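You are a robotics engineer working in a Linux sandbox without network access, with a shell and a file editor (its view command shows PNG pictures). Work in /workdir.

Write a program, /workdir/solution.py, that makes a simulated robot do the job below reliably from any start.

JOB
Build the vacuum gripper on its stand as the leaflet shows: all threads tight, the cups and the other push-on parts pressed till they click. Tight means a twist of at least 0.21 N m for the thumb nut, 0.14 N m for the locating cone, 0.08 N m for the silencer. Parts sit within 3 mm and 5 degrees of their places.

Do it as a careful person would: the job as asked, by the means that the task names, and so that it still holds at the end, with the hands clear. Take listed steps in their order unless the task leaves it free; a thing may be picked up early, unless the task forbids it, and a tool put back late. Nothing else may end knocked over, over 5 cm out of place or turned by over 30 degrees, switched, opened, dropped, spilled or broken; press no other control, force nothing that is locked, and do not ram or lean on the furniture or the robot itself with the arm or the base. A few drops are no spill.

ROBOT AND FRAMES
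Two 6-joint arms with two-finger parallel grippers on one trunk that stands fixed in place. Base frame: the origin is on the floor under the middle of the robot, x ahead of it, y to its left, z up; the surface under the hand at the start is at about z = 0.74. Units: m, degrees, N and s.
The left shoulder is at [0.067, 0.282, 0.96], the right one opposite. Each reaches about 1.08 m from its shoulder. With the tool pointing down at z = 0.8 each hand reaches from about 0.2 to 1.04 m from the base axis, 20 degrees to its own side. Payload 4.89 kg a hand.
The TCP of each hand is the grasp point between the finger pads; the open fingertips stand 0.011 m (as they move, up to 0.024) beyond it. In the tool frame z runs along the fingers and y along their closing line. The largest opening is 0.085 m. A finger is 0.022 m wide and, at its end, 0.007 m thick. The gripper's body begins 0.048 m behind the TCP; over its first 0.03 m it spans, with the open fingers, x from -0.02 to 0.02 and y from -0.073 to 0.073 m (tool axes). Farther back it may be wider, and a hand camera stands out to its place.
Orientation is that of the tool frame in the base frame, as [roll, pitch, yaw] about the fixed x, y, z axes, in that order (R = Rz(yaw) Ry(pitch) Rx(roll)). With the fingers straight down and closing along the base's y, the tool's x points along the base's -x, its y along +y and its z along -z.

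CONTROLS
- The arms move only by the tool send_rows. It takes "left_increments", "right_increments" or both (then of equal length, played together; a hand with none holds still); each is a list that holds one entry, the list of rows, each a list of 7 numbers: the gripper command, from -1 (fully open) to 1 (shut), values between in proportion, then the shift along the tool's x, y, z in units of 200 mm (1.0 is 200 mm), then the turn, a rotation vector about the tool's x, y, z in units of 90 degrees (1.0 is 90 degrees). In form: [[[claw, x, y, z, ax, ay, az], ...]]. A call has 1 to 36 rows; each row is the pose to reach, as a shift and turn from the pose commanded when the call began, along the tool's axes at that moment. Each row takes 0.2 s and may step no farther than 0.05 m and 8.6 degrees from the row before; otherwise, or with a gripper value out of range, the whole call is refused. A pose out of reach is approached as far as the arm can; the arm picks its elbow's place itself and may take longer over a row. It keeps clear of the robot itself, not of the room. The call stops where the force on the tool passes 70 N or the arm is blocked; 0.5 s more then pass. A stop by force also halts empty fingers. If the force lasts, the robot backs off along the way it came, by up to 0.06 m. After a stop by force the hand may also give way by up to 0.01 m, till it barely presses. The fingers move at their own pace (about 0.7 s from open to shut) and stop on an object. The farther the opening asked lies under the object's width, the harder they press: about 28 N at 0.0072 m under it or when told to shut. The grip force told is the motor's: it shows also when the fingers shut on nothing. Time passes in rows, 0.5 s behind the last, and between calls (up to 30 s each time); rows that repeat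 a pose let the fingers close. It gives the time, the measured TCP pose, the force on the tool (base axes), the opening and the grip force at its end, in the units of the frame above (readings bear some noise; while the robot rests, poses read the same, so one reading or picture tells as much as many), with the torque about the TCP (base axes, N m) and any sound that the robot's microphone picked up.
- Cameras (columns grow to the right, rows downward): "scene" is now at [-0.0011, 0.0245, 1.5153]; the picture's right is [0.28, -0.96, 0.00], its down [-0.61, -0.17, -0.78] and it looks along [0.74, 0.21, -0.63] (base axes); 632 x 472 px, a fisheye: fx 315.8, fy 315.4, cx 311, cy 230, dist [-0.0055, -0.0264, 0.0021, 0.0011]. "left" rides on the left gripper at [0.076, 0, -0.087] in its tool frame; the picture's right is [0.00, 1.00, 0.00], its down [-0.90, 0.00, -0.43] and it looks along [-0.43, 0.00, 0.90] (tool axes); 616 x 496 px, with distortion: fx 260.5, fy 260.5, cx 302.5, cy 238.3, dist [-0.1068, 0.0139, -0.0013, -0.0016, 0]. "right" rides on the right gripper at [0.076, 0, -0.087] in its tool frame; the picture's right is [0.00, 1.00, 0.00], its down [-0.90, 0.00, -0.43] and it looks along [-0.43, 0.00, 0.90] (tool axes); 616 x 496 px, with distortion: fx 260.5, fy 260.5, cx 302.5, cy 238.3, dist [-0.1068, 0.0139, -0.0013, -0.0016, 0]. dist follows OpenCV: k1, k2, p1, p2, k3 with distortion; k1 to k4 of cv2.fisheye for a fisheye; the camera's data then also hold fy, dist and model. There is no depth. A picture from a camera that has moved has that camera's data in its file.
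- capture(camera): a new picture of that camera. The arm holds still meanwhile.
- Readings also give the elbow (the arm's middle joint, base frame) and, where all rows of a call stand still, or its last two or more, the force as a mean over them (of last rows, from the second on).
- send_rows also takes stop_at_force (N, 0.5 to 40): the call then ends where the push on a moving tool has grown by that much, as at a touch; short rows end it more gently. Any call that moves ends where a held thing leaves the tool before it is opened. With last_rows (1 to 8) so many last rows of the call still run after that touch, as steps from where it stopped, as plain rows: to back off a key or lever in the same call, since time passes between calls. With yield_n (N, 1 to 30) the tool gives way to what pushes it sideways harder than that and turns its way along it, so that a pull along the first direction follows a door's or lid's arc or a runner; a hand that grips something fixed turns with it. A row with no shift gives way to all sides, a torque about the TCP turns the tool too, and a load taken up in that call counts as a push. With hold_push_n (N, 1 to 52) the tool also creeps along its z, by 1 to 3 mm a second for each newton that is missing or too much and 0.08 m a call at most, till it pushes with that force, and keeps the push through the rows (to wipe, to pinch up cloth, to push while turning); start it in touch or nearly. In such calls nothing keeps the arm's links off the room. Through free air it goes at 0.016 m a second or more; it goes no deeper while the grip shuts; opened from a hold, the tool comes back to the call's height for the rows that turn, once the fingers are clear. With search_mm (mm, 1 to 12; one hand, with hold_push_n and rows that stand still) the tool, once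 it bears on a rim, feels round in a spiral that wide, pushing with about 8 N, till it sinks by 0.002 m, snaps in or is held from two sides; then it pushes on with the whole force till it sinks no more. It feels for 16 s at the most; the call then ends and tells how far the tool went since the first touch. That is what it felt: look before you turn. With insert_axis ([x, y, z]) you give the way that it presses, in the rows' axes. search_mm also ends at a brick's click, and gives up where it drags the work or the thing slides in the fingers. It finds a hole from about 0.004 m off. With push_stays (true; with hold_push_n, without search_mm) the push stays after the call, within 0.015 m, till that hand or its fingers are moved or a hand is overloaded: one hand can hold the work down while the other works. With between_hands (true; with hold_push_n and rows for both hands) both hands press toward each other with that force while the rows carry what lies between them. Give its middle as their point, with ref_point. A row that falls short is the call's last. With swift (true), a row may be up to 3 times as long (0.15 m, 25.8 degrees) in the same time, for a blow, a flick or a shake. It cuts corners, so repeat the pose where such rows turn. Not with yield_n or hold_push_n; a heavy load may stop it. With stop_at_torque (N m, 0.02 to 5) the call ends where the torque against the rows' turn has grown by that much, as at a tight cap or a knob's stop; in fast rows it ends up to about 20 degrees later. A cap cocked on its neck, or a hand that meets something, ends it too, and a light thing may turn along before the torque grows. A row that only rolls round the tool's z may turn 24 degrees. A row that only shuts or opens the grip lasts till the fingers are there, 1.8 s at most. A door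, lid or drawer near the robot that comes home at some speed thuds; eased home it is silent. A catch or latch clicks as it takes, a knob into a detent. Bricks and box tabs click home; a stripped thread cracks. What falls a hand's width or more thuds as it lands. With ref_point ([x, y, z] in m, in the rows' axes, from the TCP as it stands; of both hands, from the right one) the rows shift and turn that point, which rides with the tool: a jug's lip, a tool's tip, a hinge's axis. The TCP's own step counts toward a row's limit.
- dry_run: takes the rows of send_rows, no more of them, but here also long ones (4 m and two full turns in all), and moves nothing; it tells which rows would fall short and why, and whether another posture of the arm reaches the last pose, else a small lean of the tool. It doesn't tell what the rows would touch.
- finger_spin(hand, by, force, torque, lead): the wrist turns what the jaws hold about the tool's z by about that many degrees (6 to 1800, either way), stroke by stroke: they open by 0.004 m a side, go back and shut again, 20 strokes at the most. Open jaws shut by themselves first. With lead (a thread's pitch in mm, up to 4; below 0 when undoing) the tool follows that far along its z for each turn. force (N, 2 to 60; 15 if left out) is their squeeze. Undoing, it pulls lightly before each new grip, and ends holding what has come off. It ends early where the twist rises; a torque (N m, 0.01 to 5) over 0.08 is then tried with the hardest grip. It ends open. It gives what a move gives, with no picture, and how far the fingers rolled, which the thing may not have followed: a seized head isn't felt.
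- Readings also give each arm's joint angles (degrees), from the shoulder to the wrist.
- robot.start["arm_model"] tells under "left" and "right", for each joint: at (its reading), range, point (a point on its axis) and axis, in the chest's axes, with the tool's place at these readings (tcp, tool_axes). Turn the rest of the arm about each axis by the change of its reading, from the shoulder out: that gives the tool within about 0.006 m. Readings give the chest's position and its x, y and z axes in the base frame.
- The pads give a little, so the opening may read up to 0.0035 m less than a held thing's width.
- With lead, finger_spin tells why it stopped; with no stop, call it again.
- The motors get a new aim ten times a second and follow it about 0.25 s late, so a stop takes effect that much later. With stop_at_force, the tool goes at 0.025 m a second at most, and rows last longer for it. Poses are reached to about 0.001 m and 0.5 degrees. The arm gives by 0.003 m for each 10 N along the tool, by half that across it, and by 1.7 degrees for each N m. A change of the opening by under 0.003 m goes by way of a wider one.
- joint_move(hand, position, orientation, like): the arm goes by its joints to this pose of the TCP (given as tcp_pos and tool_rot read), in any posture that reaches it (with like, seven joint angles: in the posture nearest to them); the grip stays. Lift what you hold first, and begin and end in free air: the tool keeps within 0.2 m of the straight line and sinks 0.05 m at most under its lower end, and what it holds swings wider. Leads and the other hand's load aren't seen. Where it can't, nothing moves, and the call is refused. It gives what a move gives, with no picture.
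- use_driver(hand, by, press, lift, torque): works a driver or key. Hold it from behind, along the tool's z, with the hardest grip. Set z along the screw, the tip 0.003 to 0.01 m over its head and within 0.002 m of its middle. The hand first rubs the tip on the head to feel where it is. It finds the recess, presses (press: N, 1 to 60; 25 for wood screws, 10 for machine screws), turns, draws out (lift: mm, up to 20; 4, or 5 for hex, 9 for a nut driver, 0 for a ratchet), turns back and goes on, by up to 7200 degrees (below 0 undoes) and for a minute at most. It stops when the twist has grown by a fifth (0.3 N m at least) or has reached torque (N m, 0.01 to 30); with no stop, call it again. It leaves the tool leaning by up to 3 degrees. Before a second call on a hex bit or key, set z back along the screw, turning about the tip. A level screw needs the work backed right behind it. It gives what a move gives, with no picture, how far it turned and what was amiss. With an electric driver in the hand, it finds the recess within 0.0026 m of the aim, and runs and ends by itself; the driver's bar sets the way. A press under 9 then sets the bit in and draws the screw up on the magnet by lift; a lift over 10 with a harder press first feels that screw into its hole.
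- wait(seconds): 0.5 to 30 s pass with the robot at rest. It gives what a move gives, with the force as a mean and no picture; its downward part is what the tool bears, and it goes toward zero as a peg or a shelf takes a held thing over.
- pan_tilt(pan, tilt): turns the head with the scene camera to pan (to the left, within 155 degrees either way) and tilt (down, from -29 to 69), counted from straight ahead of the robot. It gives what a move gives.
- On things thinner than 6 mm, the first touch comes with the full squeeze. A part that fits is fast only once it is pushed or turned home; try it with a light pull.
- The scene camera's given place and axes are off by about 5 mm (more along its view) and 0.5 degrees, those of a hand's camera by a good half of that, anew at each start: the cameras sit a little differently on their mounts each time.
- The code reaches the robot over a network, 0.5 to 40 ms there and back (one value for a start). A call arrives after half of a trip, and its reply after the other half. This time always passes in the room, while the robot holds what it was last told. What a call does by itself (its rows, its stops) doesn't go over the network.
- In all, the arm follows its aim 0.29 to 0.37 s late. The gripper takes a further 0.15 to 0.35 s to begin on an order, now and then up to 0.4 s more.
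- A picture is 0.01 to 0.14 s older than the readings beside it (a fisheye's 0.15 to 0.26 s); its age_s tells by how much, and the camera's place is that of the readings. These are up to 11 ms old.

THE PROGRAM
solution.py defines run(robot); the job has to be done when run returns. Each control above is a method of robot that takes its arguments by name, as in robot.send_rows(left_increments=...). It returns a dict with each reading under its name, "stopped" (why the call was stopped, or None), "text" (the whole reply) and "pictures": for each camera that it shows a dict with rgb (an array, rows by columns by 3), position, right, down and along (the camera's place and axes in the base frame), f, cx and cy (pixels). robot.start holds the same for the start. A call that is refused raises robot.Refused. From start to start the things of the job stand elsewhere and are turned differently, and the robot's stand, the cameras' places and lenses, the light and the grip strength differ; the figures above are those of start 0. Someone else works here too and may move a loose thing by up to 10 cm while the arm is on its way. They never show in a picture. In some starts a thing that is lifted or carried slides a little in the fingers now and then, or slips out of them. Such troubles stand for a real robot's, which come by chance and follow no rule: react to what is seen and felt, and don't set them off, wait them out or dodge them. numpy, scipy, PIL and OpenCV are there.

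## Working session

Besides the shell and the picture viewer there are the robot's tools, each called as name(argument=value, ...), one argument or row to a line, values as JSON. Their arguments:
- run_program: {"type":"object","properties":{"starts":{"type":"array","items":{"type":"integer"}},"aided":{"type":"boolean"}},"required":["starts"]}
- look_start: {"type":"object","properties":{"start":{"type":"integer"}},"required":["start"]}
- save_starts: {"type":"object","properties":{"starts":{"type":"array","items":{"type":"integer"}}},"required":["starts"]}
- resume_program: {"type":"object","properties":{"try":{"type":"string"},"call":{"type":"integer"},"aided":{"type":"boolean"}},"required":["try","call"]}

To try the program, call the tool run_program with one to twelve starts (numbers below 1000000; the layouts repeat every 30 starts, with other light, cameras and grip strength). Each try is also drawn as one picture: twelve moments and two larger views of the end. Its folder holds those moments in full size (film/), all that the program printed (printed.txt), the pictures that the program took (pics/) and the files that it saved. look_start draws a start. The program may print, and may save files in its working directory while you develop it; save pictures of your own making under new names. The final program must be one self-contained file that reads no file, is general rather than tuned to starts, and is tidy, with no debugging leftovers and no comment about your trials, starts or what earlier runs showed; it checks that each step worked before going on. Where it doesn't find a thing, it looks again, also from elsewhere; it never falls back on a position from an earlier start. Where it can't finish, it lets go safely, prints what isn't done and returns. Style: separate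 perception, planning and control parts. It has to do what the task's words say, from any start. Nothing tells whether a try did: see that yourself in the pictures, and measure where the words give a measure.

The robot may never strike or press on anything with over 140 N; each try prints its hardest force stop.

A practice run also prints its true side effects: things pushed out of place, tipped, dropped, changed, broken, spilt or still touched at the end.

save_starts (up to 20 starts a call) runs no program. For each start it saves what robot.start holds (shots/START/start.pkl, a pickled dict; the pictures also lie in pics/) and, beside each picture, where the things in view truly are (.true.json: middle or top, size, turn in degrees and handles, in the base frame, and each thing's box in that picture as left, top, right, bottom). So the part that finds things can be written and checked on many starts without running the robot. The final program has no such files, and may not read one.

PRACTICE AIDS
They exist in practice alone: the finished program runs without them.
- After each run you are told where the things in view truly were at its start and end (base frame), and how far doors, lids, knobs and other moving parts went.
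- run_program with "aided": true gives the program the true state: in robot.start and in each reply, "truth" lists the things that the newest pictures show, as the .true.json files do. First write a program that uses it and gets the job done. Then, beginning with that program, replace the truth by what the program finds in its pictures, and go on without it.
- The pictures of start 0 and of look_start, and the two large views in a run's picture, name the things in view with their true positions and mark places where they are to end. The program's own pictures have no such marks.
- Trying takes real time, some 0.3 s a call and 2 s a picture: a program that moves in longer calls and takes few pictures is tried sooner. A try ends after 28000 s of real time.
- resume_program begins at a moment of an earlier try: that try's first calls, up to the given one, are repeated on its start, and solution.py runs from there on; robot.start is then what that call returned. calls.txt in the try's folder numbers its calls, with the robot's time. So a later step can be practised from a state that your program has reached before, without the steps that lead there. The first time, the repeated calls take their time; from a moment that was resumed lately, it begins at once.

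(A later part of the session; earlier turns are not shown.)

```bash
cd /workdir; wc -l p/*.py; ls runs | tail -20
```

```text
  161 p/a_geometry.py
  349 p/b_kit.py
  473 p/c_perception.py
  407 p/d_planning.py
  143 p/e_control.py
  364 p/f_job.py
 1897 total
019_start57
020_start60
020_start62
020_start65
020_start67
021_start60
021_start61
021_start62
021_start63
022_start63
023_start60
023_start63
024_start60
024_start62
025_start61
025_start63
025_start65
025_start67
026_start61
026_start63
```

```bash
cd /workdir; cat src/exp_pop.py; cat src/devhook.py; for r in 61 63; do echo == $r; grep -E 'VARIANT|RESULT|pop|tighten|did not' runs/026_start$r/log.txt | cut -c1-220 | head -80; done
```

```text
DEV['limit'] = 1300
SHORT = [s for s in STEPS if s.kind in (BEAM, EJECTOR, SILENCER) or s.name in ('right cone',)]
Job.to_do = property(lambda self: [s for s in SHORT if s not in self.done])
Planner.in_the_way = lambda self, p: p.kind is not BEAM and Relief([Thing(BEAM, self.scene.seat(STEPS[0]))]).overlap(p.footprint, 0.008) > 0
VARIANTS = [dict(hold_push_n=4, yield_n=1), dict(yield_n=1), dict(hold_push_n=10, yield_n=1), dict(hold_push_n=10)]
def repress(job, hand, step):
    grip, tool = hand.grip, hand.tool
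    hand.open_to(grip.opening); job.rise(hand, 0.05); hand.pops.clear()
    job.scene.built[step].pose = job.scene.seat(step); job.scene.built[SHORT[1]].pose = job.scene.seat(SHORT[1])
    move = job.planner.in_place(SHORT[1]); h = job.hands[move.grip.side]; job.take(h, move); job.click(h, SHORT[1], False); job.release(h, job.scene.seat(SHORT[1]))
    job.travel(hand, raised(tool, 0.05), grip.opening); hand.follow([tool]); hand.grip = grip
_screw = Job.screw
def screw(self, hand, step):
    if step.kind is not SILENCER: return _screw(self, hand, step)
    DEV['moments'] = True
    for k in range(4):
        v = (k + DEV['start'] // 2 * 2) % 4
        TURNING.clear(); TURNING.update(VARIANTS[v]); log('VARIANT', v)
        try:
            hand.press(3); _screw(self, hand, step); log('RESULT', v, 'ok')
            hand.part = None
            if k == 3: break
            for _ in range(2):
                hand.open_to(hand.grip.opening); hand.spin_to(tool_pose(hand.aim[:3, 3], hand.arm.azimuth(hand.aim) - 150)); hand.squeeze(hand.grip.width, 0.7)
                for _ in range(2): hand._rows(line(hand.aim, hand.aim @ frame(turn=(0, 0, -150)), 1.0, 15), yield_n=1)
            self.regrip(hand, step, 0.5)
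        except Mishap as e:
            log('RESULT', v, e)
            if 'pop' in str(e): repress(self, hand, step)
            try: self.regrip(hand, step, 0.5)
            except Mishap as e: log('RESULT again', e)
    TURNING.clear(); TURNING.update(VARIANTS[0])
Job.screw = screw

# ---------------- development hooks (not part of the final program) ----------------
import os, pickle, time, traceback
np.set_printoptions(suppress=True, linewidth=220)
DEV = dict(calls=0, time=0.0, truth=None, looks=[], tag='', job=None, start=int(re.search(r'start(\d+)', os.getcwd()).group(1)) if 'start' in os.getcwd() else -1)
KN = {v: k for k, v in list(globals().items()) if isinstance(v, Kind)}
NAMES = {'gripper beam':BEAM,'cross arm':CROSS_ARM,'vacuum ejector':EJECTOR,'thumb nut':NUT,'silencer':SILENCER,'vacuum filter':FILTER,'air coupling':PLUG,'part sensor':SENSOR,'locating cone':CONE,'coil spring':SPRING,'bellows cup':CUP}
LOG = None
def log(*a):
    global LOG
    LOG = LOG or open('log.txt', 'w', buffering=1)
    print('%4d %6.1f' % (DEV['calls'], DEV['time']), *a, file=LOG)
_print = print
def print(*a, **k):
    if 'file' not in k:
        log('>>', *a)
        if str(a[0]).startswith('  '): return
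    _print(*a, **k)
def state():
    job = DEV['job']; sc = job.scene; T = lambda t: t and (KN[t.kind], t.pose.copy())
    return dict(calls=DEV['calls'], bench=sc.bench and (sc.bench.kind.high, sc.bench.pose), stand=T(sc.stand), fixtures=[T(t) for t in sc.fixtures], loose=[T(t) for t in sc.loose],
                built={STEPS.index(s): T(t) for s, t in sc.built.items()}, done=[STEPS.index(s) for s in job.done], mounts={s: h.camera.mount.copy() for s, h in job.hands.items()},
                held={s: (T(h.part), h.hold) for s, h in job.hands.items() if h.part}, claws={s: h.claw for s, h in job.hands.items()})
class Spy:
    def __init__(self, robot):
        self._r, self.start, self.Refused = robot, robot.start, robot.Refused
    def __getattr__(self, name):
        def call(**k):
            DEV['calls'] += 1
            try: r = getattr(self._r, name)(**k)
            except self.Refused as e:
                log('REFUSED', name, e); raise
            DEV['time'] = r.get('time_s', DEV['time'])
            if name == 'capture':
                DEV['truth'] = r.get('truth'); DEV['rgb'] = r['pictures'][k['camera']]['rgb']
            else:
                side = k.get('hand') or next((x[:-11] for x in k if x.endswith('_increments')), None)
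                if side:
                    extra = [l for l in r['text'].split('\n') if not l.startswith(('left_', 'right_', 'chest', 'head', 'time_s', 'stops so far', 'left joints allow', 'right joints allow'))]
                    extra = [l.replace("; the commanded pose now lies on the row's line, as far along as the tool got", '').replace('the force on the tool changed by as much as was asked', 'F') for l in extra]
                    h = DEV['job'].hands[side]; d = ''
                    if h.part and DEV.get('step') and DEV['step'].kind is h.part.kind:
                        t = frame(r[side + '_tcp_pos']); t[:3, :3] = Rotation.from_euler('xyz', r[side + '_tool_rot'], degrees=True).as_matrix()
                        d = 'd%s' % np.round((t @ h.hold - DEV['job'].scene.seat(DEV['step']))[:3, 3] / MM, 1)
                    log('    .', side[0], len(k[side + '_increments'][0]) if name == 'send_rows' else name, {x: y for x, y in k.items() if not x.endswith('_increments') and x not in ('hand', 'insert_axis')} or '',
                        np.round(np.array(r[side + '_tcp_pos']) / MM, 1), d, 'f', r[side + '_ft_force'], 'm', r[side + '_moment'] if DEV.get('moments') else r[side + '_moment'][2], 'g', round(r[side + '_finger_gap'] / MM, 1), 'N', r[side + '_gripper_force'], *extra)
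            return r
        return call
def wrap_method(cls, name, before=None, after=None):
    f = getattr(cls, name)
    def g(self, *a, **k):
        if before: before(self, *a, **k)
        r = f(self, *a, **k)
        if after: after(self, r, *a, **k)
        return r
    setattr(cls, name, g)
def truth_near(part):
    T = [t for t in DEV['truth'] or [] if NAMES.get(t['name']) is part.kind]
    if not T: return ''
    t = min(T, key=lambda t: np.linalg.norm(t['centre'] - part.middle))
    return 'truth-belief %s foot %.0f yaw %s/%.1f tilt %s' % (np.round((t['centre'] - part.middle)[:2] / MM, 1), (t['foot_top_z'][0] - part.hull[:, 2].min()) / MM, t['yaw'], heading(part.pose[:, 0]), t['tilt'])
def after_look(hand, view):
    with open('looks.pkl', 'ab') as f:
        pickle.dump(dict(call=DEV['calls'], tag=DEV['tag'], side=hand.side, tool=hand.tool, gap=hand.gap, truth=DEV['truth'], state=state(), step=DEV.get('step') and STEPS.index(DEV['step']), png=cv2.imencode('.png', DEV['rgb'])[1]), f)
wrap_method(Hand, 'look', after=after_look)
def tagger(name):
    def before(self, *a, **k): DEV['tag'] = name; log(' ', name)
    return before
for _n in ('survey', 'mate', 'screw', 'push_home', 'inspect', 'lower', 'let_go', 'finish', 'examine'): wrap_method(Job, _n, tagger(_n))
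def before_advance(job, step):
    DEV['step'] = step; log('STEP', step.name, 'cpu %.0f' % time.process_time())
    with open('states.pkl', 'ab') as f: pickle.dump(state(), f)
wrap_method(Job, 'advance', before_advance)
def before_take(job, hand, move):
    DEV['tag'] = 'take'; DEV['was'] = move.part.pose
    log('  take', move.part.kind.name, np.round(move.start[:3, 3] / MM), 'tilt %.0f' % move.part.tilt, (move.grip.side, move.grip.tilt, move.grip.turn, move.grip.pitch), 'cost %.1f' % move.cost, 'to', move.step.name if move.step else (np.round(move.goal[:3, 3] / MM), round(Thing(move.part.kind, move.goal).tilt)))
wrap_method(Job, 'take', before_take)
wrap_method(Hand, 'close_on', lambda h, part, *a: log('  close', 'moved', np.round((part.pose - DEV['was'])[:3, 3] / MM, 1), truth_near(part)))
def before_watch(job, hand, view, *a): DEV['was'] = hand.part.pose
def after_watch(job, r, hand, view, *a):
    d = inverse(hand.tool) @ hand.part.pose @ inverse(DEV['was']) @ hand.tool
    log('  load moved', np.round((hand.part.pose - DEV['was'])[:3, 3] / MM, 1), np.round(turn_of(d), 1), truth_near(hand.part), '| host', truth_near(job.scene.host(DEV['step'])) if DEV['tag'] == 'mate' else '')
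wrap_method(Job, 'watch_load', before_watch, after_watch)
wrap_method(Job, 'inspect', after=lambda job, r, hand, step: log('  built', step.name, truth_near(job.scene.built[step])))
wrap_method(Job, 'survey', after=lambda job, r: log('  surveyed; lacking', [k.name for k in job.scene.lacking()], 'stand', np.round(job.scene.stand.pose[:2, 3] / MM, 1), round(heading(job.scene.stand.pose[:, 0]), 1), [(p.kind.name, round(p.tilt)) for p in job.scene.loose if not p.standing]))
_init = Job.__init__
def init(self, robot): _init(self, robot); DEV['job'] = self
Job.__init__ = init
_run = run
def run(robot):
    pickle.dump({k: v for k, v in robot.start.items() if k != 'truth'}, open('start.pkl', 'wb'))
    try: _run(Spy(robot))
    except Exception: log(traceback.format_exc()); _print(traceback.format_exc()[-700:])
    import resource; log('END cpu %.0f mem %d' % (time.process_time(), resource.getrusage(resource.RUSAGE_SELF).ru_maxrss / 1024))

_on_pin = on_pin
def on_pin(views, others, step, seat):
    seen = _on_pin(views, others, step, seat); off = inverse(seat) @ seen.pose
    log('  on_pin', step.name, len(views), 'match %.2f' % match(views, seen, [seen, *others]), np.round(off[:3, 3] / MM, 1), np.round(turn_of(off), 1))
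    return seen
_identify = identify
def identify(views, scene, kind):
    part = _identify(views, scene, kind)
    log('  identified', kind.name, part and (np.round(part.middle / MM), 'tilt %.0f' % part.tilt, part.standing, 'fit %.2f' % fit(views, part, scene.things), truth_near(part)), 'cpu %.0f' % time.process_time())
    return part
wrap_method(Job, 'examine', lambda job, s: log('  suspect', s.kind.name, np.round(s.middle / MM), 'tilt %.0f' % s.tilt, 'cpu %.0f' % time.process_time()))
def cap(job, mishap):
    DEV.setdefault('why', []).append(str(mishap))
    if DEV['why'][-4:].count(str(mishap)) >= 4 and 'left the f' not in str(mishap) or DEV['time'] > DEV.get('limit', 3400): print(mishap); raise Stuck('DEV cap')
wrap_method(Job, 'note', cap)
wrap_method(Job, 'tighten', lambda *a: log('  tighten'))
== 61
 194  352.5 VARIANT 0
 224  423.6   tighten
 230  435.1 RESULT 0 ok
 245  477.4 VARIANT 1
 261  509.6   tighten
 268  525.5 RESULT 1 ok
 283  566.8 VARIANT 2
 294  593.4     . l 6 {'hold_push_n': 10, 'yield_n': 1} [856.5  75.1 866.1]  f [1.0, -0.7, 8.9] m [-0.08, -0.02, 0.02] g 20.9 N 20.1 heard: pop
 294  593.4 RESULT 2 a part was heard to pop off
 311  623.3 VARIANT 3
 317  631.3   tighten
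 323  643.1 RESULT 3 ok
 350  683.2 >> Taking stock again, because the right cone did not go on its pin.
 486  929.4   tighten
== 63
 278  501.3 VARIANT 2
 308  573.2   tighten
 315  586.1 RESULT 2 ok
 330  627.3 VARIANT 3
 349  661.9   tighten
 362  683.0 RESULT 3 ok
 377  723.6 VARIANT 0
 393  755.4   tighten
 399  770.9 RESULT 0 ok
 414  811.9 VARIANT 1
 430  844.5   tighten
 436  859.1 RESULT 1 ok
 485  961.4   tighten
```

```bash
cd /workdir; cat p/e_control.py p/f_job.py
```

```text
# ======================================================================================
# Control
# ======================================================================================

TURNING = dict(hold_push_n=4, yield_n=1)


class Mishap(Exception):
    """Something did not go as planned."""


class Hand:
    """Moves one hand, and keeps what it feels and hears.

    Rows count from the commanded pose, which no reading tells: `aim` estimates it and `doubt` is its variance.
    `part` is the thing in the fingers, `grip` the way it was taken and `hold` its pose in the tool's frame."""

    def __init__(self, robot, side):
        self.robot, self.side, self.arm = robot, side, Arm(robot.start, side)
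        self.claw, self.heard, self.pops = -1.0, [], []
        self.part = self.grip = self.hold = None
        self._read(robot.start)
        self.aim, self.doubt = self.tool, 1.0
        self.camera = Camera(robot.start["pictures"][side], self.tool)

    def _read(self, reply):
        self.tool = frame(reply[f"{self.side}_tcp_pos"])
        self.tool[:3, :3] = Rotation.from_euler("xyz", reply[f"{self.side}_tool_rot"], degrees=True).as_matrix()
        self.gap, self.pinch = reply[f"{self.side}_finger_gap"], reply[f"{self.side}_gripper_force"]
        self.twist = -np.dot(reply[f"{self.side}_moment"], self.tool[:3, 2])
        self.stopped = reply["stopped"] or ""
        self.heard += re.findall(r"\w+", " ".join(re.findall(r"heard: (.*)", reply["text"])))

    def _call(self, control, aim=None, **arguments):
        """Calls a control of the robot; `aim` is the commanded pose behind it, if nothing interferes."""
        try:
            reply = control(**arguments)
        except self.robot.Refused as refusal:
            raise Mishap(f"the robot refused: {refusal}") from refusal
        self._read(reply)
        if aim is None or self.stopped or np.linalg.norm((aim - self.tool)[:3, 3]) > 0.01:
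            self.aim, self.doubt = self.tool, 1.0
        else:
            self.doubt += (np.linalg.norm((aim - self.aim)[:3, 3]) / 0.2) ** 2 + 0.05
            self.aim = aim
            if np.linalg.norm((aim - self.tool)[:3, 3]) < 0.002:
                self.doubt /= self.doubt + 1
                self._trust_reading(self.doubt)
        if self.part:
            part, self.part.pose = self.part, self.tool @ self.hold
            if self.gap < self.grip.width / 2 or "left the tool" in self.stopped:
                self.part = None
                raise Mishap(f"the {part.kind.name} has left the fingers")
        if "pop" in self.heard:
            self.heard.clear()
            self.pops.append(self.tool)
            raise Mishap("a part was heard to pop off")
        return reply

    def _trust_reading(self, share):
        miss = inverse(self.aim) @ self.tool
        self.aim = self.aim @ frame(share * miss[:3, 3], share * turn_of(miss))

    def _rows(self, poses, **options):
        rows = [[self.claw, *(step[:3, 3] / 0.2).tolist(), *(turn_of(step) / 90).tolist()] for step in inverse(self.aim) @ np.array(poses)]
        self._call(self.robot.send_rows, None if {"hold_push_n", "yield_n"} & options.keys() else poses[-1], **{f"{self.side}_increments": [rows]}, **options)
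        if "limit" in self.stopped:
            raise Mishap(f"the {self.side} hand ran into something")

    def follow(self, poses):
        """Goes through free air."""
        poses = [pose for a, b in zip([self.aim, *poses], poses) for pose in line(a, b, 0.046, 8.2)]
        for first in range(0, len(poses), 20):
            self._rows(poses[first:first + 20])
            if self.stopped:
                raise Mishap(f"the {self.side} hand was stopped: {self.stopped}")
        if np.linalg.norm((poses[-1] - self.tool)[:3, 3]) > 0.015:
            raise Mishap(f"the {self.side} hand fell short")

    def settle(self, goal, marks, tolerance=0.0004):
        """Goes to a pose close by, till the marks (points in the tool's frame) stand right over their places."""
        for attempt in range(5):
            self._trust_reading(0.5 if attempt else 0.0)
            self.follow([goal])
            if np.linalg.norm((apply(self.tool, marks) - apply(goal, marks))[:, :2], axis=1).max() < tolerance:
                break

    def feel(self, goal, step, force=3.0):
        """Goes straight toward a pose, and tells whether it touched something on the way."""
        poses = line(self.aim, goal, step)
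        for first in range(0, len(poses), 36):
            self._rows(poses[first:first + 36], stop_at_force=force)
            if self.stopped:
                return True
        return False

    def press(self, force, rows=4):
        """Pushes straight down."""
        self._rows([self.aim] * rows, hold_push_n=force, insert_axis=(-self.aim[2, :3]).tolist())

    def turn(self, by):
        """Screws on by some degrees, pushing lightly and giving way sideways."""
        self._rows(line(self.aim, self.aim @ frame(turn=(0, 0, by)), 1.0, 15), **TURNING)

    def spin_to(self, goal):
        """Rolls the open fingers round to a pose that is nearly on the tool's axis."""
        ends = self.arm.coordinates(self.aim), self.arm.coordinates(goal)
        poses = tool_poses(np.linspace(*ends, 2 + int(abs(ends[1][3] - ends[0][3]) / 8))[1:])
        self.follow(list(poses))

    def squeeze(self, width, share):
        """Shuts the fingers on something of this width with a share of their force, and makes sure that it is between them."""
        if share < 1:
            self.claw = claw_for(width - 0.0072 * share)
            self._rows([self.aim] * 7, yield_n=1)
        else:
            self.claw = 1.0
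            self._rows([self.aim])
        if abs(self.gap - width) > 0.004 or self.pinch < 3:
            self.open_to(width + FINGER_ROOM)
            raise Mishap("the fingers did not close on the part as they should")

    def close_on(self, part, grip, share):
        """Takes hold of a part; the pads centre and align it along their closing line."""
        self.squeeze(grip.width, share)
        seen, hold = inverse(self.tool) @ part.pose, inverse(grip.tool)
        hold = frame(turn=(0, turn_of(seen @ grip.tool)[1], 0)) @ hold
        self.hold = shifted(hold, apply(seen, part.kind.middle) * (1, 0, 1) - apply(hold, part.kind.middle))
        self.part, self.grip = part, grip

    def open_to(self, gap):
        self.part, self.claw = None, claw_for(gap)
        self._rows([self.aim])

    def look(self):
        self._call(self.robot.wait, self.aim, seconds=0.5)
        return View(self.camera, self.robot.capture(camera=self.side)["pictures"][self.side]["rgb"], self.tool, self.gap)


def claw_for(gap):
    return max(1 - 2 * gap / FULL_OPENING, -1.0)


# ======================================================================================
# The job
# ======================================================================================

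class Stuck(Exception):
    """There is no way on."""


class Job:
    """Works through the leaflet, and takes stock anew whenever it is unsure where things are."""

    MOVES, MISHAPS, DEAD_ENDS = 150, 30, 3
    RING = np.array([(math.cos(angle), math.sin(angle), 0) for angle in np.radians((0, 180, 60, 240, 120, 300))])
    PROBES = np.zeros((1, 3)), np.vstack([np.zeros(3), 0.0012 * RING]), 0.0022 * RING

    def __init__(self, robot):
        self.hands = {side: Hand(robot, side) for side in SIDES}
        self.scene = Scene()
        self.planner = Planner({side: hand.arm for side, hand in self.hands.items()}, self.scene)
        self.navigators = {hand: Navigator(hand.arm, self.scene) for hand in self.hands.values()}
        self.done, self.unsure = [], True
        self.mishaps = self.dead_ends = 0
        self.handled = self.way_back = None

    @property
    def to_do(self):
        return [step for step in STEPS if step not in self.done]

    def work(self):
        for _ in range(self.MOVES):
            try:
                if self.unsure:
                    self.let_go()
                    self.survey()
                if not self.to_do:
                    return
                self.advance(self.to_do[0])
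            except Mishap as mishap:
                self.note(mishap)
        raise Stuck("it took too many moves")

    def note(self, mishap):
        """Stops trusting what a mishap may have changed."""
        print(f"Taking stock again, because {mishap}.")
        self.scene.forget(self.handled)
        self.handled, self.unsure, self.mishaps = None, True, self.mishaps + 1
        for hand in self.hands.values():
            self.done = [step for step in self.done
                         if step.joint != "click" or all(distance(self.scene.seat(step), place) > 0.04 for place in hand.pops)]
            hand.pops.clear()
        if self.mishaps > self.MISHAPS:
            raise Stuck("too many things went wrong")

    def advance(self, step):
        """Makes one move toward getting a step done."""
        move = self.planner.move_for(step)
        self.dead_ends = 0 if move else self.dead_ends + 1
        if move is None:
            raise (Stuck if self.dead_ends >= self.DEAD_ENDS else Mishap)(f"no way was found to fit the {step.name}")
        hand, self.handled = self.hands[move.grip.side], move.part
        if self.take(hand, move):
            if move.step:
                self.build(hand, move)
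            else:
                self.set_down(hand, move)
        self.handled = None

    # Looking round

    def survey(self):
        """Finds all things, from new viewpoints as long as one is missing."""
        for attempt in range(3):
            views = [view for hand, navigator in self.navigators.items() for view in self.tour(hand, navigator.over_bench(attempt))]
            if self.scene.stand is None:
                if not find_fixtures(views, self.scene):
                    continue
                views += self.circle_stand()
                orient_stand(views, self.scene)
                find_parts(views, self.scene, [hand.camera for hand in self.hands.values()])
            elif attempt == 0:
                views += self.circle_stand()
                check_parts(views, self.scene)
                self.done = [step for step in self.done if step in self.scene.built]
            for kind in self.scene.lacking():
                any(map(self.examine, suspects(views, self.scene, kind)))
            if not self.scene.lacking():
                break
        if self.scene.stand is None:
            raise Stuck("the stand was not found")
        self.unsure = self.planner.site_clear = False

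    def tour(self, hand, poses):
        views = []
        for pose in poses:
            self.travel(hand, pose, FULL_OPENING)
            views.append(hand.look())
        return views

    def circle_stand(self):
        return [view for hand, navigator in reversed(self.navigators.items()) for view in self.tour(hand, navigator.round_stand())]

    def look_closely(self, thing):
        hand = max(self.hands.values(), key=lambda hand: hand.arm.slack(tool_pose(thing.middle, 0)))
        return self.tour(hand, self.navigators[hand].round_about(thing))

    def examine(self, suspect):
        """Looks closely at what may be a missing part, and tells whether it is one."""
        self.scene.loose.append(suspect)
        try:
            views = self.look_closely(suspect)
        finally:
            self.scene.forget(suspect)
        part = identify(views, self.scene, suspect.kind)
        if part:
            self.scene.add(part)
        return part is not None

    def look(self, hand):
        """Takes a picture, and notes if a loose part in it has been moved."""
        view = hand.look()
        self.unsure |= any(part is not hand.part and view.shows_bench_for(part) for part in self.scene.loose)
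        return view

    # Getting about

    def travel(self, hand, goal, gap=None):
        """Brings a hand to a pose, with the other one out of the way."""
        for other, navigator in self.navigators.items():
            if other is not hand and distance(other.aim, navigator.parking) > 0.02:
                self.fly(other, navigator.parking)
        self.fly(hand, goal, gap)

    def fly(self, hand, goal, gap=None):
        route = self.navigators[hand].route(hand.aim, goal, gap or hand.gap, hand.part, hand.hold)
        hand.claw = claw_for(gap) if gap else hand.claw
        hand.follow(route)

    @staticmethod
    def clearance(tool, gap, part):
        """How far the tool has to rise for its fingertips to be over a part."""
        return part.hull[:, 2].max() + 0.008 - apply(tool, hand_points(gap))[:, 2].min()

    @staticmethod
    def rise(hand, by):
        hand.follow(list(hand.arm.drawn_in(line(hand.aim, raised(hand.aim, by), 0.02))))

    def let_go(self):
        """Puts back what a hand still carries, and lifts the hands clear."""
        for hand in self.hands.values():
            if hand.part and self.way_back is not None:
                goal, self.way_back = self.way_back, None
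                self.lower(hand, goal)
            if hand.grip and hand.pinch > 2:
                hand.open_to(hand.grip.opening)
            if hand.aim[2, 3] < TABLE + 0.19:
                self.rise(hand, TABLE + 0.2 - hand.aim[2, 3])

    def finish(self):
        """Leaves the hands empty and clear."""
        for _ in range(3):
            try:
                self.let_go()
                for hand, navigator in self.navigators.items():
                    self.fly(hand, navigator.parking)
                return
            except Mishap as mishap:
                print(f"While clearing the hands, {mishap}.")

    # Moving the parts

    def take(self, hand, move):
        """Grips a part. Tells False if things have changed, so that the move has to be planned anew."""
        part, grip, believed = move.part, move.grip, move.part.pose
        tool, loose = move.start @ grip.tool, part in self.scene.loose
        lift = self.clearance(tool, grip.opening, part) + max(TABLE + LOOSE_TOP - part.hull[:, 2].max() - 0.008, 0)
        self.travel(hand, hand.arm.drawn_in(raised(tool, lift)), grip.opening)
        views = [self.look(hand)]
        if loose and not track_loose(views, self.scene, part):
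            raise Mishap(f"the {part.kind.name} is not where it was")
        shift = part.middle - apply(believed, part.kind.middle)
        start = shifted(move.start, shift) if part.kind.round and part.standing else part.pose @ inverse(believed) @ move.start
        if self.unsure or np.linalg.norm(apply(start, part.kind.hull) - apply(move.start, part.kind.hull), axis=1).max() > 0.004:
            self.planner.site_clear = False
            return False
        self.way_back = None if not loose else start if part.standing else move.goal
        part.pose, tool = start, start @ grip.tool
        hand.settle(hand.arm.drawn_in(shifted(tool, way_up(tool) * self.clearance(tool, grip.opening, part)), 0.001), [(0, 0, 0)], 0.0012)
        if hand.feel(tool, 0.005, 4) and hand.tool[2, 3] > tool[2, 3] + 0.003:
            self.planner.failed.append((hand.side, tool))
            raise Mishap(f"the fingers met something on their way to the {part.kind.name}")
        hand.heard.clear()
        hand.close_on(part, grip, move.step.squeeze if move.step else 1)
        return True

    def watch_load(self, hand, view, sideways=False):
        """Finds how far the carried part has slid in the fingers."""
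        part, slack = hand.part, (0.4, 0.2, 1, 0.3, 1.5, 0.3)
        track_shift([view], self.scene.without(part), part, np.arange(-0.014, 0.0021, 0.001)[:, None] * UP, slack, hand.tool)
        if sideways:
            track_shift([view], self.scene.without(part), part, np.arange(-0.006, 0.0061, 0.002)[:, None] * hand.tool[:3, 0], slack, hand.tool)
        hand.hold = inverse(view.tool) @ part.pose

    def release(self, hand, pose):
        """Opens the fingers and lifts them off the part, which is left at this pose."""
        part = hand.part or self.handled
        hand.open_to(hand.grip.opening)
        part.pose = pose
        self.rise(hand, self.clearance(hand.aim, hand.grip.opening, part))

    def lower(self, hand, goal):
        """Puts the carried part on the bench."""
        part = hand.part
        self.travel(hand, hand.arm.drawn_in(raised(goal, 0.025) @ inverse(hand.hold)))
        self.watch_load(hand, self.look(hand))
        tool = goal @ inverse(hand.hold)
        if hand.feel(raised(tool, 0.008), 0.005, 4) and hand.tool[2, 3] > tool[2, 3] + 0.015:
            raise Mishap(f"the spot for the {part.kind.name} is taken")
        hand.feel(raised(tool, -min(0.003, self.planner.headroom(tool, hand.gap, part) - 0.001)), 0.0015)
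        self.release(hand, shifted(goal, (part.pose - goal)[:3, 3] * (1, 1, 0)))

    def set_down(self, hand, move):
        """Moves a part to a spot on the bench. One that had fallen is then examined anew, with all that it lay on."""
        self.lower(hand, move.goal)
        if not Thing(move.part.kind, move.start).standing:
            self.scene.forget(move.part)
            self.unsure = True
        elif not track_loose([self.look(hand)], self.scene, move.part):
            raise Mishap(f"the {move.part.kind.name} did not stay where it was put")

    # Joining the parts

    def build(self, hand, move):
        step, part = move.step, move.part
        fresh = step not in self.scene.built
        if fresh:
            self.mate(hand, move)
        if step.joint == "thread":
            self.screw(hand, step)
        elif step.joint == "click":
            self.click(hand, step, fresh)
        else:
            self.push_home(hand, step)
        seat = self.scene.seat(step)
        self.release(hand, seat @ frame(turn=(0, 0, heading((inverse(seat) @ part.pose)[:, 0]))))
        self.inspect(hand, step)
        self.done.append(step)

    def mate(self, hand, move):
        """Brings the carried part over its pin and slips it on, feeling round for the pin if need be."""
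        step, part = move.step, move.part
        turn = inverse(self.scene.seat(step)) @ move.goal
        turn[:3, 3] = 0
        marks = [(0, 0, 0)] if part.kind.round else [(-0.04, 0, 0), (0.04, 0, 0)]
        for attempt, probes in enumerate(self.PROBES):
            over = hand.arm.drawn_in(raised(self.scene.seat(step) @ turn, step.entry + 0.02) @ inverse(hand.hold), 0.001)
            if attempt:
                hand.follow([over])
            else:
                self.travel(hand, over)
            view = self.look(hand)
            track_assembly([view], self.scene, step)
            self.watch_load(hand, view, attempt > 0)
            seated, rim = self.scene.seat(step) @ turn @ inverse(hand.hold), step.entry
            depth = min(0.002, self.planner.headroom(seated, hand.gap, part) - 0.001)
            if hand.feel(raised(seated, rim + 0.003), 0.004) and self.height(hand, step) > rim + 0.004:
                continue
            for probe in probes:
                hand.settle(raised(shifted(seated, probe), rim + 0.002), apply(hand.hold, marks))
                hand.heard.clear()
                hand.feel(raised(shifted(seated, probe), -depth), 0.0015)
                if self.height(hand, step) > step.entry - 0.0025:
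                    hand.press(4)
                if self.height(hand, step) < step.entry - 0.0025:
                    self.scene.loose.remove(part)
                    self.scene.built[step], self.way_back = part, None
                    return
                rim = max(step.entry, self.height(hand, step))
                hand.follow([raised(hand.aim, 0.003)])
        raise Mishap(f"the {step.name} did not go on its pin")

    def height(self, hand, step):
        """How far the carried part is above its seat."""
        return (hand.tool @ hand.hold - self.scene.seat(step))[2, 3]

    def push_home(self, hand, step):
        """Takes a part that only rests as far down its pin as the fingers can follow."""
        for _ in range(4):
            depth = min(self.height(hand, step), self.planner.headroom(hand.tool, hand.gap, hand.part) - 0.001)
            if depth > 0.002:
                hand.feel(raised(hand.aim, -depth), 0.0015, 5)
        if step.joint == "rest":
            hand.press(10)

    @staticmethod
    def click(hand, step, fresh):
        """Presses ever harder till a part clicks. One that was on its pin before may have clicked already."""
        for force in (5, 9, 14, 20):
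            if "snap" not in hand.heard:
                hand.press(force)
        if fresh and "snap" not in hand.heard:
            raise Mishap(f"the {step.name} did not click")

    def screw(self, hand, step):
        """Runs a part down its thread with a light grip, stroke by stroke, and then tightens it."""
        for _ in range(math.ceil(step.entry / MM / step.lead) + 3):
            while (room := hand.arm.roll(hand.aim) + 160) > 10:
                hand.turn(min(room, 80))
                if hand.twist > 0.06 and self.is_down(hand, step):
                    return self.tighten(hand, step)
            self.regrip(hand, step, 0.5)
        raise Mishap(f"the {step.name} did not come down its thread")

    @staticmethod
    def is_down(hand, step):
        """Whether the twist lasts when the part is turned a little further."""
        twists = []
        for _ in range(3):
            hand.turn(3)
            twists.append(hand.twist)
        return np.mean(twists) > 0.05

    def regrip(self, hand, step, share):
        """Takes a new grip on a threaded part, with the wrist wound back."""
        hand.open_to(hand.grip.opening)
        place = (self.scene.seat(step) @ hand.grip.tool)[:3, 3]
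        place[2] = max(place[2], hand.tool[2, 3])
        hand.spin_to(tool_pose(place, hand.arm.azimuth(hand.aim) + 155))
        hand.squeeze(hand.grip.width, share)

    def tighten(self, hand, step):
        """Turns on in small steps, with a harder grip if the pads slip, till the twist is that of tight beyond all noise."""
        for share in (0.5, 0.75, 1, 1):
            if share * hand.grip.width < 0.09 * step.torque:
                continue
            self.regrip(hand, step, share)
            twists = []
            for _ in range(14):
                hand.turn(3)
                twists.append(hand.twist)
                if any(np.mean(twists[-count:]) > 1.1 * step.torque + 0.07 / math.sqrt(count) for count in range(1, len(twists) + 1)):
                    return
        raise Mishap(f"the {step.name} did not get tight")

    def inspect(self, hand, step):
        """Makes sure by eye that a part sits on its seat."""
        part, views = self.scene.built[step], [self.look(hand)]
        if not is_seated(views, self.scene, step):
            views += self.look_closely(part)
            if not is_seated(views, self.scene, step):
                raise Mishap(f"the {step.name} is not seen on its seat")
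        if not part.kind.round:
            refine(views, [Body([part], (0.5, 0.5, 0, 0, 0, 2), part.pose)], self.scene.things, (6, 4, 2))


def run(robot):
    job = Job(robot)
    try:
        job.work()
    except Stuck as reason:
        print(f"Stopping, because {reason}.")
    job.finish()
    print("Not done: " + ", ".join(step.name for step in job.to_do) + "." if job.to_do else "The gripper is built.")
```

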